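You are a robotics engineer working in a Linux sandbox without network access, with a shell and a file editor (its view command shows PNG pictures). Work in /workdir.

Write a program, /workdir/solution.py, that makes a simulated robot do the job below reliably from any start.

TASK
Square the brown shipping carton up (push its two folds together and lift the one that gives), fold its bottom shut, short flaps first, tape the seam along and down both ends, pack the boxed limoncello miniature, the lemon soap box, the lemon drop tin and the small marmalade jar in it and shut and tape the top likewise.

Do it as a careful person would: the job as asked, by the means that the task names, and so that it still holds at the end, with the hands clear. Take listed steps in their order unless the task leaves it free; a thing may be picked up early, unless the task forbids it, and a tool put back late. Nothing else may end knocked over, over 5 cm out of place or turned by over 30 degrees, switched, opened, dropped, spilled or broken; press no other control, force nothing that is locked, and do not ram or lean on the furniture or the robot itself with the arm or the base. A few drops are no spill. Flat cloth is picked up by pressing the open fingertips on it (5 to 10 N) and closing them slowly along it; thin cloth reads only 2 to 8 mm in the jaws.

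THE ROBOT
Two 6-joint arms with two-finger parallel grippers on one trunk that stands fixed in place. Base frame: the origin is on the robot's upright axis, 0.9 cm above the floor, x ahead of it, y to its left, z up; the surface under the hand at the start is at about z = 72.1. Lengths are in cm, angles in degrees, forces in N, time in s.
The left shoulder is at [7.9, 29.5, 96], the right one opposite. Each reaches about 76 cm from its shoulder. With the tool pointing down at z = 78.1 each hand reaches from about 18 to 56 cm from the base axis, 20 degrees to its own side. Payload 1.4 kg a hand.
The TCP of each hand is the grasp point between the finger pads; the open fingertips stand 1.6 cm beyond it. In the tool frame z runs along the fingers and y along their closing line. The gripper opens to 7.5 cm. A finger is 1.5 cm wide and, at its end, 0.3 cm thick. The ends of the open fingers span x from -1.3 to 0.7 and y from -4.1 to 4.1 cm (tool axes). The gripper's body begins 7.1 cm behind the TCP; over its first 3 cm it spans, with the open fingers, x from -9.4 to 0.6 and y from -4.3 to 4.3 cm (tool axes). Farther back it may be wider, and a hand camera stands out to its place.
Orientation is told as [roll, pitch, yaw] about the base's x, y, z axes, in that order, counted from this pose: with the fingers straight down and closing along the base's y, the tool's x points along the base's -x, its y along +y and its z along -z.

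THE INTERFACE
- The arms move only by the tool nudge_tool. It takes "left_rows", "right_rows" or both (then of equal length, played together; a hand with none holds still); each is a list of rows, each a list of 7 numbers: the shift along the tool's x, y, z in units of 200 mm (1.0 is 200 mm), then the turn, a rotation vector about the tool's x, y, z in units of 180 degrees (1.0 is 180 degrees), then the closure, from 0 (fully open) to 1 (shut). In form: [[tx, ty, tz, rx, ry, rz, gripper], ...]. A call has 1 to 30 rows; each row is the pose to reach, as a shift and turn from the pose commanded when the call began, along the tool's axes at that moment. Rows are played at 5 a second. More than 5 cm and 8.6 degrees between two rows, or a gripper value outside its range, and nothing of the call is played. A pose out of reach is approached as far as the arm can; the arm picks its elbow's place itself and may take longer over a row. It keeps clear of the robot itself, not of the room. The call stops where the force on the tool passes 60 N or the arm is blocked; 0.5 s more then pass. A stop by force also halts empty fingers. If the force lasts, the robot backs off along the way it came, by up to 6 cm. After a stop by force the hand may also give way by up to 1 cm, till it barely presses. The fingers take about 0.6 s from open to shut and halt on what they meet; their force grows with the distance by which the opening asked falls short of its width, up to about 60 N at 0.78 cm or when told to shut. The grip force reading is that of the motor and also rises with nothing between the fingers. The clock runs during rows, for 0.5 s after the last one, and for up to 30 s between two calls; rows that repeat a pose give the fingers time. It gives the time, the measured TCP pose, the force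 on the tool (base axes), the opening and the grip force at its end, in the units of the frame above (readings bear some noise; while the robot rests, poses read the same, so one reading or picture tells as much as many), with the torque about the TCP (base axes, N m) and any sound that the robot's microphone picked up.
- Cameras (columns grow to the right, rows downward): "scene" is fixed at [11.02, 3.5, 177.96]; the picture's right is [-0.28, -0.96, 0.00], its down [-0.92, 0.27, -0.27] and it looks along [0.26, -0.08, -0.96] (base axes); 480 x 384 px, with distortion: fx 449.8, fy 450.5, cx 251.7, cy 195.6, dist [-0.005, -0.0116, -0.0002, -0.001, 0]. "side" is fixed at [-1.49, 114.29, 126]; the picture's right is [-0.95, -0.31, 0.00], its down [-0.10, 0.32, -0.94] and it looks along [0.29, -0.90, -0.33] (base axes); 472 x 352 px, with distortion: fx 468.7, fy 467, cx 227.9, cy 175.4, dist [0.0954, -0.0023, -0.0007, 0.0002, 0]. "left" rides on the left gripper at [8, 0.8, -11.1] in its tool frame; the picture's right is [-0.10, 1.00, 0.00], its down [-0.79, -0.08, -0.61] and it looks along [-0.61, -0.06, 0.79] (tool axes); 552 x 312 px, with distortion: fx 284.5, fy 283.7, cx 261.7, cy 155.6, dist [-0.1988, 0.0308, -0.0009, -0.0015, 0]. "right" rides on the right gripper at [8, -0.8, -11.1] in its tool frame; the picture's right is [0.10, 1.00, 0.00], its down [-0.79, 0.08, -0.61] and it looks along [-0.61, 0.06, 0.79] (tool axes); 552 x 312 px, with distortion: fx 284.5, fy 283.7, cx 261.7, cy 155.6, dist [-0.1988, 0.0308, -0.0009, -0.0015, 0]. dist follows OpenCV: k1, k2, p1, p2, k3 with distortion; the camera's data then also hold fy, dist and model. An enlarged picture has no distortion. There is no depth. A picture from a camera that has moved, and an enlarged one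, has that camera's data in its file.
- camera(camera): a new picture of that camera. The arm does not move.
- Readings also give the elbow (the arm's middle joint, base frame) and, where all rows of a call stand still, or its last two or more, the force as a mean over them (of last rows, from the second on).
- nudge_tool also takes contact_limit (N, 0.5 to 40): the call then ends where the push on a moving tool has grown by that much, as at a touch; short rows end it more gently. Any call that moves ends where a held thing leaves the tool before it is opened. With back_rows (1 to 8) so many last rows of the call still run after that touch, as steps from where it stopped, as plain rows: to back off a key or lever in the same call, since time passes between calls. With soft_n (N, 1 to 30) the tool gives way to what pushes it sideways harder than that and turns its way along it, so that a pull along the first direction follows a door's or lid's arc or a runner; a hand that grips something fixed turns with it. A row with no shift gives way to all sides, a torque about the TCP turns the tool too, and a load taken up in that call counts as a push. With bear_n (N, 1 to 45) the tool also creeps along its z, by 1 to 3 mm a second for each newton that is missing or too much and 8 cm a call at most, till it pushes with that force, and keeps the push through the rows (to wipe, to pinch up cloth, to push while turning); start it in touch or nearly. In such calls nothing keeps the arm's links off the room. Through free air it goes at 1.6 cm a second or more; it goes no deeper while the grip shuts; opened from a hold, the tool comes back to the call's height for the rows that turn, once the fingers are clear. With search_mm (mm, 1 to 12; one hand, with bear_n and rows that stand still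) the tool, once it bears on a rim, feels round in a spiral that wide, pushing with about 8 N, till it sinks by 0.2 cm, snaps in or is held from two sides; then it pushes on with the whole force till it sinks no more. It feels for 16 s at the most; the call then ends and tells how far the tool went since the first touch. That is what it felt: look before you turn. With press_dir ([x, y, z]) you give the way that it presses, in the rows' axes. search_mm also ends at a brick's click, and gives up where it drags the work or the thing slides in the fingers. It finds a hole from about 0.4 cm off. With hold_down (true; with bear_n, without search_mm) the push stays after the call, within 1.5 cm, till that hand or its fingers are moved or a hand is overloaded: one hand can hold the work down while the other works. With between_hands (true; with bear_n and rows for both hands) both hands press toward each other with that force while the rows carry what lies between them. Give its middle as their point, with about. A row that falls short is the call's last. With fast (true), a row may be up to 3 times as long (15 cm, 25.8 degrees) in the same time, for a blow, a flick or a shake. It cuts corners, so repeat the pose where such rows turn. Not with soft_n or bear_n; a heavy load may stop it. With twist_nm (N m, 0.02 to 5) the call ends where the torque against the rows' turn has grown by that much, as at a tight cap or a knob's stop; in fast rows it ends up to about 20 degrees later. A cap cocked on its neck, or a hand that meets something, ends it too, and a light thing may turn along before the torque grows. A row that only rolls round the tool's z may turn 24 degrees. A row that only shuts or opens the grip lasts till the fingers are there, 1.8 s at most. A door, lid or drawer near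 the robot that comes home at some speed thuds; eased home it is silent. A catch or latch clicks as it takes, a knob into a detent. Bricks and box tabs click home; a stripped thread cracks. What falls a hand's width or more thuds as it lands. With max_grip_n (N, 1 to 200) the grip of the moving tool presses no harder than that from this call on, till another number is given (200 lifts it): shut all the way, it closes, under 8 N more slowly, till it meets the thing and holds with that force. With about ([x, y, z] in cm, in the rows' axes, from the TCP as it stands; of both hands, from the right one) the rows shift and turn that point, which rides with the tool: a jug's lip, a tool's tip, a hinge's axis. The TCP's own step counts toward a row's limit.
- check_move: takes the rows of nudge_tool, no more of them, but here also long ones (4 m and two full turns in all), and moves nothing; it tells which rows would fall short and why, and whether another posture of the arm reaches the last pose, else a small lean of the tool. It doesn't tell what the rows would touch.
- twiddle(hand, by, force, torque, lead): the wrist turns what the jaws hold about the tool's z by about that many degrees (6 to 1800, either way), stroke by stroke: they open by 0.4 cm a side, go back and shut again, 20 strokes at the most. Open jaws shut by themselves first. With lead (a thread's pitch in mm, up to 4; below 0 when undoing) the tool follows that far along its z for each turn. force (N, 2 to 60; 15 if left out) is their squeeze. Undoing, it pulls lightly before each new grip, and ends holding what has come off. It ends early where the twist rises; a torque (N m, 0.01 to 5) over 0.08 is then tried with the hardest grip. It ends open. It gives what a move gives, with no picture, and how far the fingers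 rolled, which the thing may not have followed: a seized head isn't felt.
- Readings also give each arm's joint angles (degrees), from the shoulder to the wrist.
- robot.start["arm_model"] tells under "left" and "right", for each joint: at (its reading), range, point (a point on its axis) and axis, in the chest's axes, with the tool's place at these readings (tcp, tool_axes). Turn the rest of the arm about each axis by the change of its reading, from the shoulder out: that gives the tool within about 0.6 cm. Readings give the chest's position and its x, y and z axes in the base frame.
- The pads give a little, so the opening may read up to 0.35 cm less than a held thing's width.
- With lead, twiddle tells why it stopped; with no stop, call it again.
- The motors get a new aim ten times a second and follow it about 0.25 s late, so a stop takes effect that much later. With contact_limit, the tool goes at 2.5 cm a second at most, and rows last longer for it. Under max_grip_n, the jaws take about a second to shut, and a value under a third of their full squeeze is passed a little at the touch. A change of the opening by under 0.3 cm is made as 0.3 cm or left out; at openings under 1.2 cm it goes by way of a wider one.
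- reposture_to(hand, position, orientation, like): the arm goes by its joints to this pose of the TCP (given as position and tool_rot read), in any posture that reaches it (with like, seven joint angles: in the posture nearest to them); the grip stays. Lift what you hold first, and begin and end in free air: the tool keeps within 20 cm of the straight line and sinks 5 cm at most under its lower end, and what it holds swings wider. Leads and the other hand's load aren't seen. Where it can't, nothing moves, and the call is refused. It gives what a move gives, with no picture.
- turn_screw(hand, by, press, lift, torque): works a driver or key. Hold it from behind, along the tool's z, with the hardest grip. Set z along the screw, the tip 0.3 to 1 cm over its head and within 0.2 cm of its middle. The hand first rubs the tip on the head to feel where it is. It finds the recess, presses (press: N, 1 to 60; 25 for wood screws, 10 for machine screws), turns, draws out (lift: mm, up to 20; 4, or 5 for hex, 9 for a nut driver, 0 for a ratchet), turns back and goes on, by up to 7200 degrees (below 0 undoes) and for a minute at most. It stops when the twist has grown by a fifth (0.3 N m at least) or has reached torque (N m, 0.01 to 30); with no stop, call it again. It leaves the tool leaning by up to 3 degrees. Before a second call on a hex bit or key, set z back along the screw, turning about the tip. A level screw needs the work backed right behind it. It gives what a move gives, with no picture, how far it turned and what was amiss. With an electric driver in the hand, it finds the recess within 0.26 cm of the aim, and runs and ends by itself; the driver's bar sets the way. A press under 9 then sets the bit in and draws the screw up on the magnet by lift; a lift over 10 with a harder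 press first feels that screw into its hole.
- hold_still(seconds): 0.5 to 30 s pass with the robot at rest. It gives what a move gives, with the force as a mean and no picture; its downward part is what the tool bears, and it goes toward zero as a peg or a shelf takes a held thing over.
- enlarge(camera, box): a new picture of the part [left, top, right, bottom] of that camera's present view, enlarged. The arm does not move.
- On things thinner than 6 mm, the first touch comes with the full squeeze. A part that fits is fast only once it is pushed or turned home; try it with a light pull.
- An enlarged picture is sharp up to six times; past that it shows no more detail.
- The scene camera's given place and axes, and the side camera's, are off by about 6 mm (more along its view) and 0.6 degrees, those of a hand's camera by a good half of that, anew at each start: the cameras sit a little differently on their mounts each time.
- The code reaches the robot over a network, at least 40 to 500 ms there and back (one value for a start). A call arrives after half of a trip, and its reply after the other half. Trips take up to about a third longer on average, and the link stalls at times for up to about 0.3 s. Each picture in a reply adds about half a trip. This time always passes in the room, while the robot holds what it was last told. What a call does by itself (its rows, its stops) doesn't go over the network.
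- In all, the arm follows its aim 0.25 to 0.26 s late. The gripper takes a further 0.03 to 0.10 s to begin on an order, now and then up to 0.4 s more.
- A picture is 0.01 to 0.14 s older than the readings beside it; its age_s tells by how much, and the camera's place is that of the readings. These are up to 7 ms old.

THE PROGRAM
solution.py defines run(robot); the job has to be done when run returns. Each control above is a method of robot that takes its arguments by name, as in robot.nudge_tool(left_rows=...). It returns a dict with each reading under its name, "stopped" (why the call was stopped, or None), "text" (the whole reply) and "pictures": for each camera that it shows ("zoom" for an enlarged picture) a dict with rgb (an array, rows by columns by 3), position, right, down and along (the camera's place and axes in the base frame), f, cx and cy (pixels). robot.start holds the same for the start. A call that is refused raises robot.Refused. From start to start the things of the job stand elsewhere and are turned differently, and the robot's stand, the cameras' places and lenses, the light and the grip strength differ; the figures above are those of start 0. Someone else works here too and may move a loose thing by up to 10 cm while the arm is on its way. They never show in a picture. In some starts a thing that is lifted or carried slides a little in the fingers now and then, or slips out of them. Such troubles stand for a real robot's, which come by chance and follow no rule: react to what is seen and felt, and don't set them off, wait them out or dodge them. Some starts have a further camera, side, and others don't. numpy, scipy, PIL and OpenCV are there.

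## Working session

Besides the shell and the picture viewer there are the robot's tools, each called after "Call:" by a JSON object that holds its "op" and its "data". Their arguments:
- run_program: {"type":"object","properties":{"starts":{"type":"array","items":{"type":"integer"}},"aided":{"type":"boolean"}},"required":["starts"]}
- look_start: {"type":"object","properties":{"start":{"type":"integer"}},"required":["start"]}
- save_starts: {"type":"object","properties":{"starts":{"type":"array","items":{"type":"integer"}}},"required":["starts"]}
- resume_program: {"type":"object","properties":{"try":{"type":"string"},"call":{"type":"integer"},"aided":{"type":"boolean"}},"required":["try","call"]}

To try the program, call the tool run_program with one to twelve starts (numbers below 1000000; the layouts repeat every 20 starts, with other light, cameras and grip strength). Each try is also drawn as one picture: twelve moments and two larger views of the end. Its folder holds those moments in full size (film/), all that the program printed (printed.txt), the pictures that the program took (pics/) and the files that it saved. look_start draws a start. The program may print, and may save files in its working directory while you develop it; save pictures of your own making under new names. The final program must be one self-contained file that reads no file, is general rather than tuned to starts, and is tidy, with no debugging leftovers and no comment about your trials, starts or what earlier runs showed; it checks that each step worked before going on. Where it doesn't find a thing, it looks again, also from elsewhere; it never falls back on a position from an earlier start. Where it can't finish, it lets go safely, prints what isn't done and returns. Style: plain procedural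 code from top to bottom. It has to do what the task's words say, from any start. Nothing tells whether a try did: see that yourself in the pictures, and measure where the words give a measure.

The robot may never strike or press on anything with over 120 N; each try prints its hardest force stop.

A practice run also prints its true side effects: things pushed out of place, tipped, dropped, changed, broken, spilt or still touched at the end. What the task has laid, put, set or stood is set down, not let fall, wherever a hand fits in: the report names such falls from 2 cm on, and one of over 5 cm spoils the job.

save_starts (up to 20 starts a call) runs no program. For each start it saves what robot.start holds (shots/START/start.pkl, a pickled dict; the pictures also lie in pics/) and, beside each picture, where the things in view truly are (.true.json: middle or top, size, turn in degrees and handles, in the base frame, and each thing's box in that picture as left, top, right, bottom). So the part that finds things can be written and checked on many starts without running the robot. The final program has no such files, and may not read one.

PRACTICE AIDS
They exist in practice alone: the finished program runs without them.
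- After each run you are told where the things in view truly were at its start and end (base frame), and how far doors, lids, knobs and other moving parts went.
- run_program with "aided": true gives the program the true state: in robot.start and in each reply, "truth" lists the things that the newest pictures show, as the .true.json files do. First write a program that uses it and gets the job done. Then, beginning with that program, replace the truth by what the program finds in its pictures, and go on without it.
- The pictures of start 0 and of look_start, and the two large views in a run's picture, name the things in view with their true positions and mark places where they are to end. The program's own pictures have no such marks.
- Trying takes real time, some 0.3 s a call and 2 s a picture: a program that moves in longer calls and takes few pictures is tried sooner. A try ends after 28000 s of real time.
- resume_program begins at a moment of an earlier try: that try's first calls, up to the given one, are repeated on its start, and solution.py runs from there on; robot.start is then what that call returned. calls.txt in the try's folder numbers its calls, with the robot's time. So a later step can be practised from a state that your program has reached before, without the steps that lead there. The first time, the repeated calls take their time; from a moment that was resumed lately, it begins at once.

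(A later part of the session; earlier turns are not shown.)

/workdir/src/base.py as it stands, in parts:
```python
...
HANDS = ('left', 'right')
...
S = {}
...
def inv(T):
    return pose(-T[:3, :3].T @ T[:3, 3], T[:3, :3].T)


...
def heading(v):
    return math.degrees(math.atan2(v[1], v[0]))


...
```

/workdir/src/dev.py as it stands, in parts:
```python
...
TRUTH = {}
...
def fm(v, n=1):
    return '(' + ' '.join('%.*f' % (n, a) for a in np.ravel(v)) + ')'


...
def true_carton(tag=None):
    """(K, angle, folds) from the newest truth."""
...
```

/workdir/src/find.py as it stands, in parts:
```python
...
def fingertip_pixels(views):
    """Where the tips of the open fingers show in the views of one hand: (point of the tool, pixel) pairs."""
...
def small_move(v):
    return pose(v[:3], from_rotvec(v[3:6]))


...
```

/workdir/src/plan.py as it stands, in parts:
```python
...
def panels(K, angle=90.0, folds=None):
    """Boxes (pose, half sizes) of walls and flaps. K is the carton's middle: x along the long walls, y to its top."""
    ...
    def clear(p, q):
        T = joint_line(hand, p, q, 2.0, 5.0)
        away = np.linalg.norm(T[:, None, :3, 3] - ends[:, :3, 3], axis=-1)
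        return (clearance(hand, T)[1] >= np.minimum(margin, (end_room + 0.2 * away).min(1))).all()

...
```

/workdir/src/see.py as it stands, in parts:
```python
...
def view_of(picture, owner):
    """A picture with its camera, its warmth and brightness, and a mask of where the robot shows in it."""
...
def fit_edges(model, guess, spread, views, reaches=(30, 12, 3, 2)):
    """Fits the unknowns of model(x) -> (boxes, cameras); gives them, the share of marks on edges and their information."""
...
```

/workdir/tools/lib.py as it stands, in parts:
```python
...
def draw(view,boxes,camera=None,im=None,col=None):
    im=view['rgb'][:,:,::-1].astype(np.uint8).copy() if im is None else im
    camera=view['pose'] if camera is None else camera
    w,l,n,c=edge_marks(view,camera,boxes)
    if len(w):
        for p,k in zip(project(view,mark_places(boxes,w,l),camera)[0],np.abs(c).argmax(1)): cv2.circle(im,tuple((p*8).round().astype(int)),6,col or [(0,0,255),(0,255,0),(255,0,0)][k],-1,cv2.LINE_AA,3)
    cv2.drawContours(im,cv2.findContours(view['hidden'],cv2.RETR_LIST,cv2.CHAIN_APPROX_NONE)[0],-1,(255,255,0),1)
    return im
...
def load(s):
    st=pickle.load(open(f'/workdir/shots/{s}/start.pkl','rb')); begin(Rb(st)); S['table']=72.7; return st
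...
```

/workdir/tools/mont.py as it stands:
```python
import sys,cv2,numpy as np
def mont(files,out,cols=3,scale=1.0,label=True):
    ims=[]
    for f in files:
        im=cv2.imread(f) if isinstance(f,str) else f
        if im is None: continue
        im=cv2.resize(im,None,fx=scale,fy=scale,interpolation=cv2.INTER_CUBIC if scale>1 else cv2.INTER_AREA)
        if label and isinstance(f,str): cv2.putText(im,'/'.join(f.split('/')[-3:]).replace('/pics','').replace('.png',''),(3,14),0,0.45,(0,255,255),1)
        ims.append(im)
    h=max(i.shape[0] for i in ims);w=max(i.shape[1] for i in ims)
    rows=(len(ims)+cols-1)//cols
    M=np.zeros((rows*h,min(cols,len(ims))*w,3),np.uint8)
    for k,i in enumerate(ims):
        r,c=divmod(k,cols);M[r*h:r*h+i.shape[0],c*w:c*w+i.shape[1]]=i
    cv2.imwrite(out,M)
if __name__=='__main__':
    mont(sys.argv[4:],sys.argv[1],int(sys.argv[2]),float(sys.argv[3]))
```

```bash
cd /workdir && grep -n "def keep_close" -A10 src/dev.py; for d in runs/107_*; do echo $d $(grep -h "close gun" $d/log.txt | head -5 | sed 's/close gun//' | tr -d '\n') $(grep calibrated $d/log.txt | tail -1 | cut -c17-); done; grep -n "def calibrate" -B45 -A40 src/find.py
```

```text
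206:def keep_close(view, name, before, score, G):
207-    pickle.dump((slim(view), name, before, TRUTH, S['table']), open('close_%04d.pkl' % S['robot'].n, 'wb'))
208-    print('   close', name, '%.2f' % score, fm(G[:2, 3] - before[:2, 3]), '%.0f' % apart(G, before)[1])
209-
210-
211-def dbg_sight(flaps, share, wide):
212-    import sys
213-    line = '[%d] %s: %s a%.0f %s sh%.2f%s' % (S['robot'].n, S.pop('did', sys._getframe(2).f_code.co_name), fm(carton_place(), 0), S['angle'], fm([S['folds'][f] for f in flaps], 0) if flaps else '', share, ' WIDE%d' % wide * int(wide > 0))
214-    if TRUTH:
215-        K, angle, folds = true_carton(); S.setdefault('bias', S['carton'][:3, 3] - K[:3, 3]); d, a = apart(shifted(K, S['bias']), S['carton'])
216-        line += ' | a%.0f %s' % (angle, ' '.join('%s%s=%.0f' % (f[0][0], f[1][0], v) for f, v in sorted(folds.items()) if f in flaps or abs(v - S['folds'].get(f, 0)) > 3)) + (' OFF %.1f %.0f' % (d, a)) * int(d > 1 or a > 3)
runs/107_start103 0.50 (0.0 -0.3) 2 0.71 (0.0 -0.3) 1 0.71 (0.0 -0.3) 1 0.50 (-0.3 -0.2) 6 19 of 19 tips 4 cost 26 table 72.51
runs/107_start107 0.51 (-0.2 0.0) 1 0.67 (0.8 0.0) 1 0.44 (0.0 -0.2) 5 0.67 (0.7 0.2) 2 0.45 (0.3 0.0) 3 19 of 19 tips 4 cost 43 table 73.19
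runs/107_start108 0.63 (-0.5 -0.3) 2 0.64 (-0.3 -0.5) 0 0.64 (-0.2 -0.7) 1 0.64 (-0.3 -0.3) 0 0.65 (-0.2 -0.5) 0 19 of 19 tips 4 cost 60 table 72.46
runs/107_start109 0.71 (0.5 -0.5) 1 0.71 (0.7 -0.5) 1 19 of 19 tips 4 cost 38 table 71.55
runs/107_start110 0.44 (-0.3 -0.8) 1 0.47 (-0.3 -0.7) 2 0.69 (0.7 -0.2) 0 0.70 (0.5 -0.2) 0 0.42 (-0.2 -0.7) 156 19 of 19 tips 4 cost 34 table 72.37
runs/107_start112 0.71 (0.2 -0.3) 2 0.70 (0.3 -0.3) 1 17 of 17 tips 4 cost 32 table 72.10
runs/107_start113 0.66 (0.8 -0.3) 0 0.66 (0.8 -0.3) 0 19 of 19 tips 4 cost 33 table 71.68
runs/107_start114 0.44 (-0.2 -0.3) 1 0.66 (0.0 -0.2) 0 0.66 (0.0 -0.3) 0 0.47 (0.0 -0.3) 2 19 of 19 tips 4 cost 47 table 72.71
runs/107_start115 0.49 (-0.8 -0.2) 2 0.38 (-0.8 -1.3) 1 0.68 (0.2 -0.2) 0 0.69 (0.0 -0.2) 1 0.42 (-0.5 -0.8) 2 19 of 19 tips 4 cost 50 table 71.47
runs/107_start116 0.58 (0.5 -0.2) 1 0.71 (0.8 -0.2) 1 0.71 (0.8 -0.2) 0 0.57 (0.7 -0.3) 1 0.71 (1.0 -0.3) 0 19 of 19 tips 4 cost 38 table 72.56
runs/107_start117 0.51 (-0.8 -0.7) 1 0.65 (-1.3 -0.7) 1 0.64 (-1.3 -0.8) 2 0.53 (-1.2 -0.7) 0 0.65 (-1.2 -0.8) 2 19 of 19 tips 4 cost 125 table 71.44
runs/107_start118 19 of 19 tips 4 cost 94 table 71.92
57-        view['pose'] = camera_pose(view)
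58-        x, share, information = fit_edges(lambda v: (boxes, [view['pose'] @ small_move(v)]), np.zeros(6), (1.5, 1.5, 1.5, 4, 4, 4),
59-                                          [view], reaches)
60-        if share > 0.5:
61-            fixes.append((view, inv(view['pose'] @ small_move(x)) @ K, np.linalg.cholesky(information).T))
62-    if any(sum(view['owner'] == hand for view, _, _ in fixes) < 3 for hand in HANDS):
63-        raise Failed('the hand cameras do not show the carton well')
64-    own = {hand: [view for view in views if view['owner'] == hand] for hand in HANDS}
65-    tips = [(own[hand][0], *pair) for hand in HANDS for pair in fingertip_pixels(own[hand])]
66-    guess = np.r_[K[:2, 3], heading(K[:3, 0]), S['table'], np.zeros(30)]
67-    spread = np.r_[2, 2, 3, 2, np.tile((0.7, 0.8, 0.9, 2.5, 2.5, 2.5), 2), np.tile((0.3, 0.3, 0.45, 0.35, 0.35, 0.35), 3) * np.repeat((1, 1, 1.6), 6)]
68-
69-    def take(x):
70-        S['offsets'] = {'left': x[4:10], 'right': x[10:16]}
71-        S['mounts'] = {'left': small_move(x[16:]), 'right': small_move(x[22:]), 'scene': small_move(x[28:])}
72-        S['table'] = x[3]
73-        return lying(*x[:3], FLAT_ANGLE, x[3])
74-
75-    def misfit(x):
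76-        back, parts = inv(take(x)), [(x - guess) / spread]
77-        for view, carton_seen, weight in fixes:
78-            miss = carton_seen @ back @ camera_pose(view)
79-            parts.append(weight @ np.r_[miss[:3, 3], rotvec(miss[:3, :3])])
80-        for view, tip, pixel in tips:
81-            parts.append(project(view, tip, view['given'] @ S['mounts'][view['owner']])[0] - pixel)
82-        return np.concatenate(parts)
83-
84-    found = optimize.least_squares(misfit, guess, loss='soft_l1', f_scale=2, x_scale=spread, max_nfev=15)
85-    print('   calibrated on', len(fixes), 'of', len(views), 'tips', len(tips), 'cost %.0f' % found.cost, 'table %.2f' % found.x[3])  #dev
86-    return take(found.x)
87-
88-
89-def park(*hands):
90-    """Takes the hands out of the view, giving all things a wide berth. A hand that a stop has put off its aim is set right there."""
91-    for hand in hands:
92-        T = tool_pose(hand, vec(-25, -25, 85, 70, 90, 0))
93-        if apart(T, S['aim'][hand])[0] > 3:
94-            if clearance(hand, S['aim'][hand])[1] < 5:
95-                move(speed=22, **{hand: way_out(hand, 6)})
96-            travel(hand, T, margin=6)
97-            if (apart(T, measured(hand)) > vec(1.1, 4)).any():
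98-                print('   bearings', hand, fm(apart(T, measured(hand))))  #dev
99-                take_bearings(hand)
100-
101-
102:def calibrate():
103-    """Looks at the flat carton from many postures, to learn where the hands and cameras truly are."""
104-    for _ in range(3):
105-        K, views = S['carton'], []
106-        for hand in HANDS:
107-            views += [look_from(hand, T) for T in viewpoints(hand, K[:3, 3], 9)]
108-            park(hand)
109-        views.append(see_flat_carton(on_bench(K[:3, 3]), 15))
110-        if np.linalg.norm(apart(K, S['carton']) / vec(0.4, 1.5)) < 1:
111-            break
112-    for reaches in ((45, 20, 8, 3, 2), (6, 3, 2, 2)):
113-        K = adjust(K, views, reaches)
114-    S['aim'] = {hand: corrected(hand, S['sent'][hand]) for hand in HANDS}
115-    note_carton(K, FLAT_ANGLE)
```

```bash
cd /workdir && sed -n 1,56p src/find.py; cat tools/cal4.py | head -30; ls runs/107_start117/pics | head -70 | tr '\n' ' '; grep -n "camera\|enlarge" runs/107_start117/calls.txt | sed -n 12,50p | cut -c1-100
```

```text
# ---------------------------------------------------------------- calibration on the flat carton

FLAT_ANGLE = 2.0


def lying(x, y, yaw, angle, table):
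    """The pose of the carton as it lies on its front wall."""
    return pose((x, y, table + BOARD + WIDTH / 2 * math.sin(math.radians(angle))), rot(UP, yaw))


def fingertip_pixels(views):
    """Where the tips of the open fingers show in the views of one hand: (point of the tool, pixel) pairs."""
    light, pairs = np.median([v['light'] for v in views], 0), []
    for side in (1, -1):
        tip = vec(0.7, 3.87 * side, 1.6)
        corner = project(views[0], tip, views[0]['given'])[0].astype(int) - 32
        patch = light[corner[1]:corner[1] + 75, corner[0]:corner[0] + 64]
        dark, bright = np.percentile(patch[50:], 10), np.median(patch[:25])
        labels, count = ndimage.label(patch < (dark + bright) / 2)
        rows, columns = np.nonzero(labels == 1 + np.argmax(np.bincount(labels[-1], minlength=2)[1:]))
        if bright - dark > 0.3 and len(rows) and rows.min() > 1:
            pairs.append((tip, corner + vec(columns[rows <= rows.min() + 1].mean(), rows.min() - 0.5)))
    return pairs


def viewpoints(hand, target, count):
    """Clear hand poses, as unlike each other as may be, from which the hand's camera sees a point."""
    q = np.random.default_rng(0).uniform((-40, -30, 35, -75, 30, -105), (85, 80, 150, 78, 150, 105), (250000, 6))
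    T = tool_pose(hand, q)
    sight = target - T[:, :3, 3] - T[:, :3, :3] @ vec(8, 0, -11.1)
    far = np.linalg.norm(sight, axis=1)
    good = ((T[:, :3, :3] @ unit((-0.5, 0, 0.87)) * sight).sum(1) > 0.99 * far) & (far > 25) & (far < 36) & (-sight[:, 2] > 0.6 * far)
    q, T = q[good], T[good]
    q = q[(clearance(hand, T, FULL_GAP)[1] > 5) & (np.abs(solve_arm(hand, T)[0] - q).max(1) < 1)]
    if len(q) < count:
        return tool_pose(hand, q)
    picks = [np.argmin(q[:, 5])]
    while len(picks) < count:
        picks.append(np.argmax(np.linalg.norm((q[:, None] - q[picks]) / q.std(0), axis=2).min(1)))
    return tool_pose(hand, q[sorted(picks, key=lambda i: q[i, 5])])


def look_from(hand, T):
    travel(hand, T, FULL_GAP)
    note(S['robot'].hold_still(seconds=0.5))
    return look(hand)


def small_move(v):
    return pose(v[:3], from_rotvec(v[3:6]))


def adjust(K, views, reaches):
    """Finds joint offsets, camera mounts and bench height from views of the flat carton; gives the carton's pose."""
    boxes, fixes = list(panels(K, FLAT_ANGLE).values()), []
    for view in views:
from lib import *
s,T,_=pickle.load(open('runs/020_start15/ck_cal.pkl','rb')); S.update(s); V=pickle.load(open('runs/020_start15/views.pkl','rb')); K=S['K']
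B=list(panels(K,2).values()); ims=[]
for v in V:
    v['pose']=camera_pose(v)
    x,q,I=fit_edges(lambda x:(B,[v['pose']@small_move(x)]),np.zeros(6),(1.5,1.5,1.5,4,4,4),[v],(6,3,2,2))
    print(v['owner'][0],fm(x),'%.2f'%q,end=' | '); ims.append(draw(v,B))
mont(ims[:9],'view/a.png',3,1)
000_left.json 000_left.png 000_right.json 000_right.png 000_scene.json 000_scene.png 000_side.json 000_side.png 004_scene.json 004_scene.png 005_zoom.json 005_zoom.png 006_zoom.json 006_zoom.png 007_scene.json 007_scene.png 008_zoom.json 008_zoom.png 010_zoom.json 010_zoom.png 045_zoom.json 045_zoom.png 046_zoom.json 046_zoom.png 080_zoom.json 080_zoom.png 081_zoom.json 081_zoom.png 1013_zoom.json 1013_zoom.png 1021_zoom.json 1021_zoom.png 1048_zoom.json 1048_zoom.png 1067_zoom.json 1067_zoom.png 1107_zoom.json 1107_zoom.png 1140_zoom.json 1140_zoom.png 1142_zoom.json 1142_zoom.png 1144_right.json 1144_right.png 115_zoom.json 115_zoom.png 1166_scene.json 1166_scene.png 116_zoom.json 116_zoom.png 1180_zoom.json 1180_zoom.png 1181_zoom.json 1181_zoom.png 1182_zoom.json 1182_zoom.png 1183_zoom.json 1183_zoom.png 1185_right.json 1185_right.png 1200_zoom.json 1200_zoom.png 1202_right.json 1202_right.png 120_left.json 120_left.png 123_left.json 123_left.png 1242_scene.json 1242_scene.png 99:99 204.7 s enlarge
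102:102 215.8 s camera
105:105 219.3 s camera
108:108 222.8 s camera
111:111 226.6 s camera
114:114 229.9 s camera
117:117 233.1 s camera
120:120 236.6 s camera
123:123 239.3 s camera
126:126 242.3 s camera
130:130 253.4 s camera
133:133 256.5 s camera
136:136 261.1 s camera
139:139 263.9 s camera
142:142 271.6 s camera
145:145 275.8 s camera
148:148 280.5 s camera
151:151 284.6 s camera
154:154 288.6 s camera
156:156 292.9 s enlarge
157:157 294.0 s enlarge
158:158 302.2 s camera
159:159 325.7 s enlarge
160:160 342.8 s enlarge
180:180 404.0 s enlarge
181:181 405.0 s enlarge
200:200 442.9 s enlarge
201:201 444.0 s enlarge
225:225 510.3 s enlarge
237:237 561.0 s enlarge
249:249 606.5 s enlarge
267:267 639.3 s enlarge
286:286 665.0 s enlarge
296:296 684.7 s enlarge
306:306 705.6 s enlarge
307:307 705.9 s camera
308:308 706.1 s enlarge
349:349 748.2 s enlarge
350:350 748.5 s camera
```

```bash
cd /workdir && sed -n 1,150p src/see.py
```

```text
# ---------------------------------------------------------------- pictures

def project(view, points, camera=None):
    """Pixels and depths of points."""
    p = at(inv(view['pose'] if camera is None else camera), points)
    depth = np.maximum(p[..., 2], 0.5)
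    x, y = np.clip(p[..., 0] / depth, -2.5, 2.5), np.clip(p[..., 1] / depth, -2.5, 2.5)
    k1, k2, p1, p2, k3 = view['dist']
    r = x * x + y * y
    gain = 1 + np.polyval([k3, k2, k1, 0], np.minimum(r, 2.5))
    bent = np.stack([x * gain + 2 * p1 * x * y + p2 * (r + 2 * x * x), y * gain + p1 * (r + 2 * y * y) + 2 * p2 * x * y], -1)
    return bent * view['focal'] + view['centre'], p[..., 2]


def sample(image, pixels, outside=0):
    pixels = np.asarray(pixels, np.float32)
    grid = pixels.reshape(-1, 1, 2) if pixels.ndim < 3 else pixels
    found = cv2.remap(np.asarray(image, np.float32), grid, None, cv2.INTER_LINEAR, borderValue=(outside,) * 3)
    return found.reshape(pixels.shape[:-1] + image.shape[2:])


CUBE = np.array([(x, y, z) for x in (-1, 1) for y in (-1, 1) for z in (-1, 1)], float)
STAR = np.vstack([np.eye(3), -np.eye(3), CUBE / math.sqrt(3)])
ROBOT_PARTS = (range(0, PALM, 2), range(1, PALM, 2), range(PALM, PALM + 12), range(PALM + 12, PALM + 15), [PALM + 15],
               range(-13, -9), range(-10, -3), range(-4, 0), [-1, PALM + 10])


def paint(mask, view, points):
    """Marks the outline of these points in a mask."""
    pixels, depth = project(view, points)
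    if (depth > 2.5).sum() > 2:
        cv2.fillConvexPoly(mask, cv2.convexHull(pixels[depth > 2.5].round().astype(np.int32)), 1)
    return mask


def camera_pose(view):
    carrier = corrected(view['owner'], view['read']) if view['owner'] in HANDS else np.eye(4)
    return carrier @ view['given'] @ S['mounts'][view['owner']]


def view_of(picture, owner):
    """A picture with its camera, its warmth and brightness, and a mask of where the robot shows in it."""
    rgb = np.asarray(picture['rgb'], np.float32)
    view = {'pose': pose(picture['position'], axes(picture['along'], picture['right'])), 'rgb': rgb,
            'focal': vec(picture['f'], picture.get('fy') or picture['f']), 'centre': vec(picture['cx'], picture['cy']),
            'dist': vec(*picture['dist']) if picture.get('dist') is not None else np.zeros(5)}
    view['owner'] = owner
    if owner in HANDS:
        view['read'] = read_pose(owner)
    view['given'] = inv(view.get('read', np.eye(4))) @ view['pose']
    view['pose'] = camera_pose(view)
    soft = np.log(cv2.GaussianBlur(rgb, (0, 0), 0.6) + 8)
    view['warmth'], view['light'] = soft[..., 0] - soft[..., 2], soft[..., :2].mean(-1)
    view['hidden'] = np.zeros(rgb.shape[:2], np.uint8)
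    if owner == 'scene':
        paint(view['hidden'], view, at(PLATE[0], CUBE * (PLATE[1] + 0.5)))
    for hand in HANDS:
        _, middles, radii = arm_balls(hand, measured(hand), gap(hand))
        for part in ROBOT_PARTS[:3] if hand == owner else ROBOT_PARTS:
            grown = radii[part] + (0.45 if hand == owner else 1.0)
            paint(view['hidden'], view, (middles[part, None] + STAR * grown[:, None, None]).reshape(-1, 3))
    return view


def look(camera='scene', middle=None, radius=26.0):
    """A new view; of the scene camera, enlarged round a point if one is given."""
    if middle is None:
        return view_of(S['robot'].camera(camera=camera)['pictures'][camera], camera)
    whole = S['whole'] = S.get('whole') or look()
    pixel, depth = project(whole, middle)
    size = vec(*whole['rgb'].shape[1::-1])
    half = size * min(0.5, whole['focal'][0] * radius / depth / size.min())
    pixel = np.clip(pixel, half, size - half)
    box = [int(v) for v in np.r_[pixel - half, pixel + half]]
    return view_of(S['robot'].enlarge(camera='scene', box=box)['pictures']['zoom'], 'scene')


MAP_CELL = 0.5
MAP = np.stack(np.meshgrid(np.arange(-5, 105, MAP_CELL), np.arange(-105, 65, MAP_CELL), 0.0, indexing='ij'), -1)[:, :, 0]


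def from_above(view, image, height, outside=0):
    """An image of the view laid on the map, as if all that it shows lay at this height."""
    return sample(image, project(view, MAP + UP * height)[0], outside)


def sum_over(image, kernel):
    return cv2.filter2D(np.asarray(image, np.float32), -1, kernel, borderType=cv2.BORDER_CONSTANT)


# ---------------------------------------------------------------- fitting boxes to pictures

def cast(eye, targets, boxes):
    """For rays from the eye through the targets: the share of the way to the first hit, and the box and face axis hit."""
    share, which, face = np.full(len(targets), np.inf), np.full(len(targets), -1), np.zeros(len(targets), int)
    for i, (T, half) in enumerate(boxes):
        start, way = at(inv(T), eye), (targets - eye) @ T[:3, :3] + 1e-9
        a, b = (-half - start) / way, (half - start) / way
        enter = np.minimum(a, b)
        hit = (enter.max(1) < np.maximum(a, b).min(1)) & (enter.max(1) < share) & (enter.max(1) > 0)
        share[hit], which[hit], face[hit] = enter.max(1)[hit], i, enter.argmax(1)[hit]
    return share, which, face


def edge_marks(view, camera, boxes):
    """Points on the visible edges of card panels: box, own place, normal in the picture and weights of the three cues."""
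    which, local, along = [], [], []
    for i, (T, half) in enumerate(boxes):
        for axis in (0, 1):
            steps = np.linspace(0.4 - half[axis], half[axis] - 0.4, int(2.5 * half[axis]))
            for corner in CUBE[CUBE[:, axis] > 0] * half * (1 - np.eye(3)[axis]):
                local.append(corner + np.outer(steps, np.eye(3)[axis]))
                which += [i] * len(steps)
                along += [T[:3, axis]] * len(steps)
    which, local, along = np.array(which), np.vstack(local), np.array(along)
    points, eye = mark_places(boxes, which, local), camera[:3, 3]
    pixels, depth = project(view, points, camera)
    aside = np.cross(along, points - eye)
    aside *= (0.6 * depth / view['focal'][0] / np.linalg.norm(aside, axis=1))[:, None]
    normal = project(view, points + aside, camera)[0] - pixels
    normal /= np.linalg.norm(normal, axis=1)[:, None] + 1e-9
    (_, box_a, face_a), (_, box_b, face_b) = cast(eye, points - aside, boxes), cast(eye, points + aside, boxes)
    facing = np.array([T[:3, 2] for T, _ in boxes])
    inner = (box_a >= 0) & (box_b >= 0)
    flap = np.array([abs(half[1] - FLAP / 2) < 0.3 for _, half in boxes] + [False])
    cut = (flap[box_a] & (face_a < 2)) * 1.0 - (flap[box_b] & (face_b < 2))
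    outline = ((box_b >= 0) * 1.0 - (box_a >= 0)) * np.where(cut == 0, 1, 0.4)
    crease = inner & (face_a == 2) & (face_b == 2) & (np.abs((facing[box_a] * facing[box_b]).sum(1)) < 0.9)
    cues = np.column_stack([outline, 0.6 * cut, crease])
    keep = cues.any(1) & (depth > 3) & (sample(view['hidden'], pixels, 1) == 0) & ((1 - cast(eye, points, boxes)[0]) * depth < 0.05)
    return which[keep], local[keep], normal[keep], cues[keep]


def mark_places(boxes, which, local):
    T = np.array([box[0] for box in boxes])[which]
    return np.einsum('nij,nj->ni', T[:, :3, :3], local) + T[:, :3, 3]


def edge_scores(view, pixels, normal, cues, reach):
    """How much each place, in half pixels along each mark's normal, looks like its edge (0 to 1)."""
    line = pixels[:, None] + normal[:, None] * np.arange(-reach - 1, reach + 1.1, 0.5)[:, None]
    warmth, light, hidden = sample(view['warmth'], line), sample(view['light'], line), sample(view['hidden'], line, 1) > 0
    warmth, light = (warmth[:, 4:] - warmth[:, :-4]) / 0.12, (light[:, 4:] - light[:, :-4]) / 0.15
    step = np.maximum(cues[:, :1] * warmth + cues[:, 1:2] * light + cues[:, 2:] * np.abs(light), 0)
    return np.where(hidden[:, 4:] | hidden[:, :-4], 0.1, step ** 2 / (1 + step ** 2))


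def best_shift(scores, slopes, middle, spread):
    """The change of the unknowns that brings most marks on to edges, by a random search that narrows."""
    dice = np.random.default_rng(0)
```

```bash
cd /workdir && cat runs/107_start117/pics/120_left.json; cat > tools/cal5.py <<'E'
"""calibration of a run, offline"""
exec(open('/workdir/tools/lib.py').read())
import json
def cal_views(run):
    d='/workdir/runs/'+run
    s,T,n=pickle.load(open(d+'/ck_1.pkl','rb')); load(15); S.update(s); TRUTH.clear(); TRUTH.update(T)
    log=pickle.load(open(d+'/log.pkl','rb'))
    calls=[int(l.split()[0]) for l in open(d+'/calls.txt') if l.split()[-1] in ('camera','enlarge')]
    pics=sorted((f for f in glob.glob(d+'/pics/*.png') if not os.path.basename(f).startswith('000')),key=lambda f:int(os.path.basename(f).split('_')[0]))
    V=[]
    for c,f in zip(calls,pics):
        if c>n: break
        owner=f[:-4].split('_')[-1]; owner=owner if owner in HANDS else 'scene'
        if owner=='scene' and not V: continue
        S['reading']=[r for m,r,a in log if m<c][-1]
        p=json.load(open(f[:-3]+'json')); p['rgb']=cv2.imread(f)[:,:,::-1]
        V.append(view_of(p,owner))
        if len(V)>2 and V[-1]['owner']==V[-2]['owner']=='scene': break
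    del V[-2]
    return V
if __name__=='__main__':
    for run in sys.argv[1:]:
        V=cal_views(run); K=S['carton']; B=list(panels(K,2).values()); ims=[]
        Kt,a,f=true_carton(); print(run,'est',fm(K[:3,3]),'%.1f'%heading(K[:3,0]),'true',fm(Kt[:3,3]),'%.1f'%heading(Kt[:3,0]),'a',a,'table %.2f'%S['table'],TRUTH['carton']['foot_top_z'],TRUTH['carton'].get('tilt'),{k:v for k,v in f.items() if abs(v)>0.5})
        for v in V:
            x,q,I=fit_edges(lambda x:(B,[v['pose']@small_move(x)]),np.zeros(6),(1.5,1.5,1.5,4,4,4),[v],(6,3,2,2))
            print(v['owner'][0],'%.2f %.0f'%(q,math.sqrt(x@I@x)),end=' | '); ims.append(cv2.resize(draw(v,B),(552,312)))
        print()
        mont(ims[-10:-1],'view/a.png',3,0.8); mont(ims[:8]+ims[-1:],'view/b.png',3,0.8)
E
python3 tools/cal5.py 107_start103 107_start108 107_start118 107_start117
```

```text
{"position": [52.59, -0.18, 94.52], "right": [0.392, -0.8383, 0.3791], "down": [-0.7642, -0.0673, 0.6414], "along": [-0.5122, -0.5412, -0.6669], "f": 284.5, "cx": 261.7, "cy": 155.6, "fy": 283.7, "dist": [-0.1988, 0.0308, -0.0009, -0.0015, 0], "model": "radial", "age_s": 0.049}107_start103 est (43.2 -25.8 73.1) -107.5 true (43.5 -25.8 73.5) -107.3 a 1.9980065899971042 table 72.51 [72.9, 73.3] 0 {}
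r 0.10 2 | s 1.00 0 | 
107_start108 est (41.0 -16.6 73.1) -102.5 true (42.4 -16.0 73.2) -101.3 a 2.0065559900611922 table 72.46 [72.6, 72.9] 0 {}
l 0.91 3 | l 0.90 2 | l 0.99 2 | l 0.69 2 | l 0.83 2 | l 0.66 2 | l 0.66 1 | l 0.92 1 | l 0.69 2 | r 1.00 2 | r 0.99 2 | r 0.85 1 | r 1.00 3 | r 0.98 2 | r 0.95 1 | r 0.94 2 | r 0.98 2 | r 0.83 1 | s 1.00 7 | 
107_start118 est (42.3 -26.4 72.5) -92.3 true (42.2 -26.1 73.2) -91.9 a 1.9990708528296002 table 71.92 [72.5, 72.9] 0 {}
l 0.87 1 | l 0.98 3 | l 0.94 2 | l 0.92 3 | l 1.00 3 | l 0.85 2 | l 0.80 2 | l 0.63 3 | l 0.90 7 | r 0.84 2 | r 1.00 3 | r 0.90 2 | r 0.97 3 | r 0.86 3 | r 0.72 2 | r 0.76 1 | r 0.82 2 | r 0.80 3 | s 0.83 8 | 
107_start117 est (41.0 -16.5 72.1) -112.5 true (41.2 -15.3 72.7) -110.5 a 1.9967511082822487 table 71.44 [72.1, 72.4] 0 {}
l 0.93 3 | l 0.64 3 | l 0.82 3 | l 0.88 9 | l 0.90 3 | l 0.80 1 | l 0.70 2 | l 0.69 3 | l 0.81 2 | r 0.95 4 | r 0.75 5 | r 0.84 3 | r 0.97 6 | r 0.98 3 | r 0.85 3 | r 0.86 7 | r 0.87 3 | r 0.82 3 | s 0.98 6 | 
```

View /workdir/view/a.png

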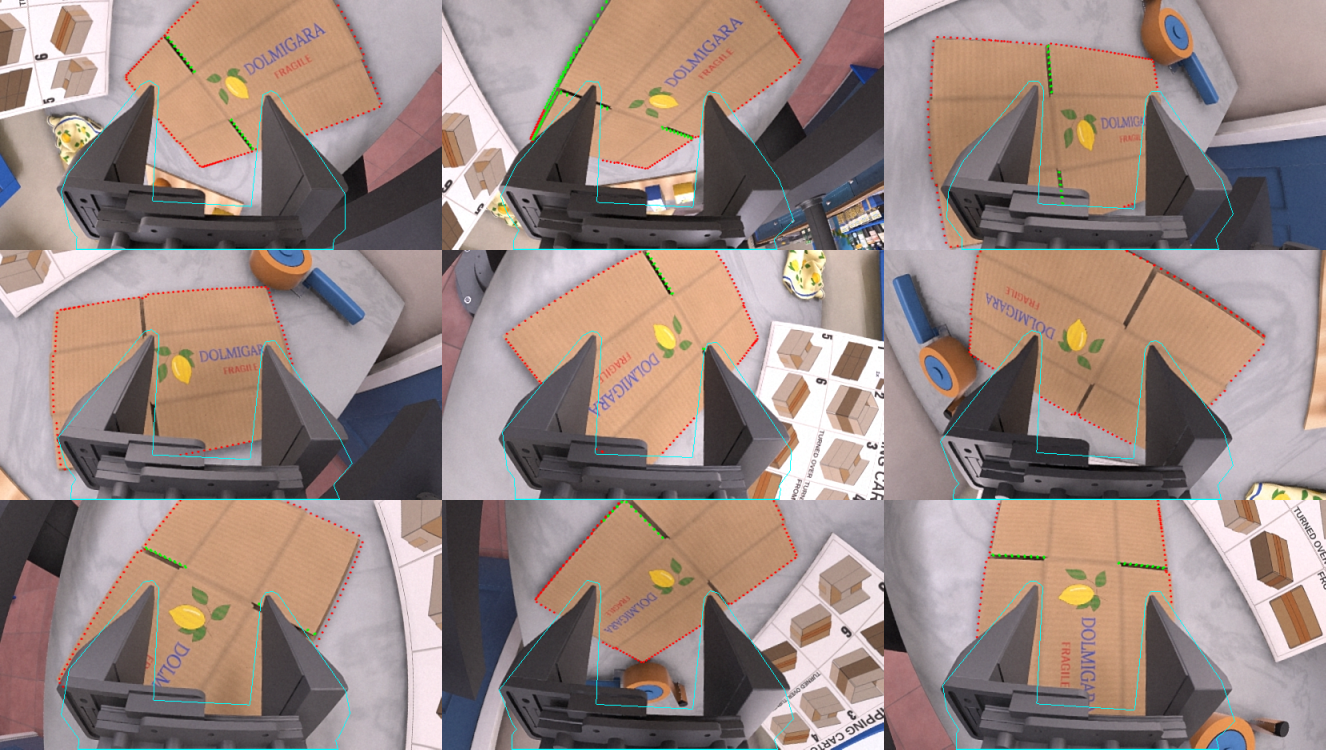

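```bash
cd /workdir && sed -n 150,200p src/see.py; cat src/main.py | sed -n 1,30p
```

```text
    dice = np.random.default_rng(0)
    mean, cover, half = middle * 0, np.diag(spread ** 2), scores.shape[1] // 2
    cover *= min(1, (half / 4) ** 2 / np.mean((slopes ** 2) @ spread ** 2))
    for blur in np.geomspace(half / 5, 1.5, 9):
        table = ndimage.gaussian_filter1d(ndimage.maximum_filter1d(scores, 1 + int(blur), 1), blur / 1.5, 1, mode='constant')
        tries = dice.multivariate_normal(mean, cover, 500)
        place = np.clip(np.round(2 * tries @ slopes.T).astype(int) + half, 0, 2 * half)
        merit = table[np.arange(len(table)), place].mean(1) - 0.004 * (((tries - middle) / spread) ** 2).sum(1)
        elite = tries[np.argsort(-merit)[:50]]
        mean, cover = elite.mean(0), 0.85 * np.atleast_2d(np.cov(elite.T)) + 0.15 * cover
    return mean


def fit_edges(model, guess, spread, views, reaches=(30, 12, 3, 2)):
    """Fits the unknowns of model(x) -> (boxes, cameras); gives them, the share of marks on edges and their information."""
    x, spread = np.array(guess, float), np.array(spread, float)
    for reach in reaches:
        boxes, cameras = model(x)
        marks = [edge_marks(view, camera, boxes) for view, camera in zip(views, cameras)]
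        used = [i for i, m in enumerate(marks) if len(m[0]) > 10]
        if not used:
            return x, 0.0, np.diag(spread ** -2)

        def pixels(values):
            boxes, cameras = model(values)
            return [project(views[i], mark_places(boxes, *marks[i][:2]), cameras[i])[0] for i in used]

        now, normal = pixels(x), np.vstack([marks[i][2] for i in used])
        slopes = np.column_stack([((np.vstack(pixels(x + d)) - np.vstack(now)) * normal).sum(1) for d in np.eye(len(x)) * 0.01]) / 0.01
        scores = np.vstack([edge_scores(views[i], p, *marks[i][2:], reach) for i, p in zip(used, now)])
        if reach > 4:
            x = x + best_shift(scores, slopes, guess - x, spread)
            continue
        sharp = (scores / (1 - scores) + 1e-6) ** 3
        offset = sharp @ np.arange(-reach, reach + 0.1, 0.5) / sharp.sum(1)
        change = 0 * x
        for _ in range(6):
            weight = scores.max(1) ** 2 / (1 + ((offset - slopes @ change) / 0.7) ** 2) ** 2
            information = 0.1 * (slopes.T * weight) @ slopes + np.diag(spread ** -2)
            change = np.linalg.solve(information, 0.1 * slopes.T @ (weight * offset) + (guess - x) / spread ** 2)
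        x = x + change
    return x, np.mean((scores.max(1) > 0.4) & (np.abs(offset - slopes @ change) < 1.2)), information
# ---------------------------------------------------------------- the job

def get_ready():
    """Finds all things, and calibrates arms and cameras on the flat carton."""
    see_flat_carton(on_bench((40, -20)), 40, 1)
    survey()
    place_flat_carton(4)
    calibrate()
    survey()
    S['gun home'] = S['poses']['gun']


def let_go(hands=HANDS):
    """Lays back what the hands hold and takes them clear of everything."""
    for hand in hands:
        T = measured(hand)
        away = eased(hand, shifted(T, (0, SIDE[hand], 3)) @ pose((0, 0, -4))) if clearance(hand, T)[1] < 4 else T
        if S['held'][hand] is None:
            release(hand, gap(hand) + 2, [away])
        else:
            move(speed=6, **{hand: [T, away]})
    park(*(hand for hand in HANDS if S['held'][hand] is None))
    if S['held']['right'] is not None and 'gun' not in S['things']:
        lay_gun()
    elif any(load is not None for load in S['held'].values()):
        set_down(*S['taken'])
    park(*HANDS)


def take_stock():
```

```bash
cd /workdir && nproc && python3 - <<'E'
import re
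t=open('tools/cal5.py').read()
t=t.replace("""        if len(V)>2 and V[-1]['owner']==V[-2]['owner']=='scene': break
    del V[-2]""","""        if len(V)<12 and owner=='scene': V=[]
        if len(V)>2 and V[-1]['owner']==V[-2]['owner']=='scene': break
    del V[-2]""")
open('tools/cal5.py','w').write(t)
E
cat > /tmp/c6.py <<'E'
import os; os.environ['OMP_NUM_THREADS']=os.environ['OPENBLAS_NUM_THREADS']='1'
__name__='x'
exec(open('/workdir/tools/cal5.py').read())
run=sys.argv[1]
V=cal_views(run); K=S['carton']; Kt=true_carton()[0]; B=list(panels(K,2).values())
fixes=[]
for v in V:
    x,q,I=fit_edges(lambda x:(B,[v['pose']@small_move(x)]),np.zeros(6),(1.5,1.5,1.5,4,4,4),[v],(6,3,2,2))
    fixes.append(({k:v[k] for k in v if k not in('rgb','warmth','light','hidden')},inv(v['pose']@small_move(x))@K,I,q))
own = {hand: [view for view in V if view['owner'] == hand] for hand in HANDS}
tips = [({k:v for k,v in own[hand][0].items() if k not in('rgb','warmth','light','hidden')}, *pair) for hand in HANDS for pair in fingertip_pixels(own[hand])]
pickle.dump((fixes,tips,K,Kt,TRUTH['carton']['foot_top_z'][0],S['offsets'],S['mounts'],S['table']),open('/tmp/cal_%s.pkl'%run,'wb'))
print(run,len(V),fm(K[:3,3]-Kt[:3,3]),'%.1f'%(heading(K[:3,0])-heading(Kt[:3,0])),'l',fm(S['offsets']['left']),'r',fm(S['offsets']['right']))
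E
ls -d runs/10[457]_* runs/099_* | xargs -n1 basename | while read r; do [ -f runs/$r/ck_1.pkl ] && echo $r; done | xargs -P 4 -n1 python3 /tmp/c6.py 2>&1 | sort | cut -c1-150
```

```text
2
    V=cal_views(run); K=S['carton']; Kt=true_carton()[0]; B=list(panels(K,2).values())
    V=cal_views(run); K=S['carton']; Kt=true_carton()[0]; B=list(panels(K,2).values())
    V=cal_views(run); K=S['carton']; Kt=true_carton()[0]; B=list(panels(K,2).values())
    V=cal_views(run); K=S['carton']; Kt=true_carton()[0]; B=list(panels(K,2).values())
    V=cal_views(run); K=S['carton']; Kt=true_carton()[0]; B=list(panels(K,2).values())
    V=cal_views(run); K=S['carton']; Kt=true_carton()[0]; B=list(panels(K,2).values())
    V=cal_views(run); K=S['carton']; Kt=true_carton()[0]; B=list(panels(K,2).values())
    V=cal_views(run); K=S['carton']; Kt=true_carton()[0]; B=list(panels(K,2).values())
    V=cal_views(run); K=S['carton']; Kt=true_carton()[0]; B=list(panels(K,2).values())
    V=cal_views(run); K=S['carton']; Kt=true_carton()[0]; B=list(panels(K,2).values())
    V=cal_views(run); K=S['carton']; Kt=true_carton()[0]; B=list(panels(K,2).values())
  File "/tmp/c6.py", line 5, in <module>
  File "/tmp/c6.py", line 5, in <module>
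  File "/tmp/c6.py", line 5, in <module>
  File "/tmp/c6.py", line 5, in <module>
  File "/tmp/c6.py", line 5, in <module>
  File "/tmp/c6.py", line 5, in <module>
  File "/tmp/c6.py", line 5, in <module>
  File "/tmp/c6.py", line 5, in <module>
  File "/tmp/c6.py", line 5, in <module>
  File "/tmp/c6.py", line 5, in <module>
  File "/tmp/c6.py", line 5, in <module>
  File "<string>", line 8, in cal_views
  File "<string>", line 8, in cal_views
  File "<string>", line 8, in cal_views
  File "<string>", line 8, in cal_views
  File "<string>", line 8, in cal_views
  File "<string>", line 8, in cal_views
  File "<string>", line 8, in cal_views
  File "<string>", line 8, in cal_views
  File "<string>", line 8, in cal_views
  File "<string>", line 8, in cal_views
  File "<string>", line 8, in cal_views
099_start1 14 (-0.6 0.0 -0.7) 0.2 l (-0.3 -0.0 0.2 0.2 -1.3 -1.8) r (-0.5 -0.4 0.2 0.7 -1.1 1.4)
099_start10 19 (-1.3 -0.3 -0.3) -0.8 l (1.0 -0.7 0.0 1.6 1.5 -0.8) r (-0.1 -0.2 0.0 2.5 1.1 -0.4)
099_start11 19 (0.1 -0.5 -0.5) -0.4 l (0.2 -0.7 0.2 -1.6 0.4 5.0) r (-0.5 -1.5 1.2 -1.5 -0.1 -4.0)
099_start12 17 (-0.6 0.1 -0.7) -0.4 l (0.5 -1.0 1.4 -0.5 2.4 0.7) r (0.2 -1.1 1.4 -1.0 -1.1 -2.6)
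099_start13 19 (0.4 0.5 -0.4) 0.5 l (-0.7 -0.5 0.6 -0.4 0.6 -3.2) r (0.6 -1.2 0.9 -2.5 -0.2 1.2)
099_start14 19 (-0.2 0.1 -0.3) -0.2 l (-0.4 -1.0 0.3 0.2 -1.0 -1.1) r (-0.4 -1.4 1.1 -0.9 -0.4 2.9)
099_start16 19 (1.0 0.4 -0.5) 0.3 l (-0.6 -0.6 -0.1 -1.4 0.6 -3.1) r (0.7 -0.7 0.1 -3.4 -0.3 -2.3)
099_start18 19 (0.3 -0.4 -0.7) -0.8 l (1.2 -0.7 0.1 -4.2 0.1 -0.8) r (-0.4 -0.4 0.3 -1.5 1.1 2.5)
099_start19 19 (-0.3 0.7 -0.1) 1.0 l (-0.8 -0.1 -0.7 4.6 2.3 -3.6) r (1.2 -1.0 0.4 -0.9 0.2 -0.2)
099_start3 19 (-0.2 -0.0 -0.4) -0.1 l (0.1 -0.9 0.5 0.0 0.3 -0.3) r (-0.1 -0.7 0.3 -0.1 -0.3 0.5)
099_start4 19 (-0.3 -0.8 -0.4) -1.0 l (1.1 -1.1 0.6 -2.7 -0.4 -2.3) r (-1.6 -1.1 0.9 0.1 -0.6 0.9)
099_start5 19 (0.2 0.6 -0.3) 0.6 l (-0.1 -0.6 -0.4 1.3 2.7 0.8) r (0.1 -0.8 0.2 -1.4 -1.3 1.7)
104_start117 19 (0.0 -0.8 -0.8) -0.5 l (1.0 -0.3 -0.1 -4.7 -2.0 1.1) r (-0.9 -0.2 -0.1 1.2 2.6 2.7)
105_start103 19 (-0.4 -0.2 -0.4) -0.1 l (0.3 -1.1 0.5 0.2 0.2 -0.4) r (-0.4 -1.5 1.5 -0.9 -0.3 0.1)
105_start108 19 (-1.2 -0.4 -0.1) -0.9 l (1.9 -1.0 0.3 -0.2 2.5 -1.3) r (-1.8 -0.7 0.4 2.7 -2.0 0.7)
105_start109 19 (-0.1 0.7 -0.6) 0.9 l (-0.8 -0.5 0.5 1.3 2.1 -1.1) r (1.4 -1.2 1.5 -2.7 1.0 0.6)
105_start110 19 (-1.5 -0.5 -0.1) -1.0 l (1.4 -1.0 -0.2 1.9 1.9 -0.6) r (-0.3 -1.2 1.1 2.1 1.2 -1.0)
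105_start112 15 (-0.3 0.1 -0.4) 0.2 l (-0.2 -0.2 0.1 0.1 1.4 0.2) r (0.2 -0.2 -0.0 -0.2 -0.9 -2.8)
105_start117 19 (-0.5 -2.1 -0.0) -2.9 l (2.6 -1.0 -0.1 -5.0 -1.7 -0.3) r (-2.8 -1.3 0.7 2.0 2.3 3.7)
107_start103 19 (-0.3 -0.1 -0.4) -0.1 l (0.2 -1.1 0.5 0.2 0.3 -0.4) r (-0.3 -1.3 1.1 -0.8 -0.3 0.3)
107_start107 19 (-0.3 0.5 -0.4) 0.0 l (-0.7 -0.3 -0.2 2.7 1.8 0.1) r (0.8 -1.5 1.1 -1.3 0.4 0.9)
107_start108 19 (-1.3 -0.6 -0.1) -1.2 l (2.1 -0.9 0.2 -0.4 2.5 -1.3) r (-2.0 -0.9 0.8 2.6 -2.0 0.5)
107_start109 19 (-0.0 1.0 -0.5) 1.0 l (-0.9 -0.3 0.1 1.7 2.1 -1.1) r (1.8 -1.2 1.1 -2.4 1.0 0.7)
107_start110 19 (-1.4 -0.4 -0.1) -1.0 l (1.3 -0.7 -0.3 1.9 1.9 -0.6) r (-0.1 -1.0 0.6 2.5 1.1 -0.5)
107_start112 17 (-0.5 -0.1 -0.6) -0.6 l (0.5 -0.6 0.5 -0.2 2.0 0.1) r (-0.2 -1.6 1.7 -1.1 -1.0 -2.9)
107_start113 19 (0.4 0.6 -0.5) 0.3 l (-0.7 -0.3 0.4 -0.3 0.3 -3.7) r (0.8 -1.0 0.7 -2.3 -0.3 1.8)
107_start114 19 (-0.3 0.2 -0.3) 0.1 l (-0.3 -0.8 0.3 0.1 -0.9 -0.7) r (-0.3 -1.9 1.8 -1.4 -0.4 2.6)
107_start115 19 (0.0 1.0 -0.6) 1.5 l (-2.2 -0.1 -0.3 3.9 -0.8 -1.0) r (1.0 -1.0 0.9 -2.1 -0.5 0.6)
107_start116 19 (1.0 0.6 -0.3) 0.5 l (-0.6 -1.0 0.3 -1.5 0.6 -2.8) r (0.9 -1.6 0.9 -3.8 -0.1 -2.5)
107_start117 19 (-0.2 -1.2 -0.7) -2.1 l (1.8 -0.6 0.3 -5.1 -1.5 -0.3) r (-1.6 -0.6 -0.2 1.8 2.4 3.8)
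107_start118 19 (0.1 -0.2 -0.6) -0.4 l (1.1 -0.7 -0.1 -3.8 -0.1 -0.5) r (-0.2 -0.1 0.0 -1.2 0.8 1.9)
FileNotFoundError: [Errno 2] No such file or directory: '/workdir/runs/104_start100/calls.txt'
FileNotFoundError: [Errno 2] No such file or directory: '/workdir/runs/104_start101/calls.txt'
FileNotFoundError: [Errno 2] No such file or directory: '/workdir/runs/104_start102/calls.txt'
FileNotFoundError: [Errno 2] No such file or directory: '/workdir/runs/104_start103/calls.txt'
FileNotFoundError: [Errno 2] No such file or directory: '/workdir/runs/104_start104/calls.txt'
FileNotFoundError: [Errno 2] No such file or directory: '/workdir/runs/104_start105/calls.txt'
FileNotFoundError: [Errno 2] No such file or directory: '/workdir/runs/104_start106/calls.txt'
FileNotFoundError: [Errno 2] No such file or directory: '/workdir/runs/104_start108/calls.txt'
FileNotFoundError: [Errno 2] No such file or directory: '/workdir/runs/104_start111/calls.txt'
FileNotFoundError: [Errno 2] No such file or directory: '/workdir/runs/104_start112/calls.txt'
FileNotFoundError: [Errno 2] No such file or directory: '/workdir/runs/104_start119/calls.txt'
Traceback (most recent call last):
Traceback (most recent call last):
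Traceback (most recent call last):
Traceback (most recent call last):
Traceback (most recent call last):
Traceback (most recent call last):
Traceback (most recent call last):
Traceback (most recent call last):
Traceback (most recent call last):
Traceback (most recent call last):
Traceback (most recent call last):
```

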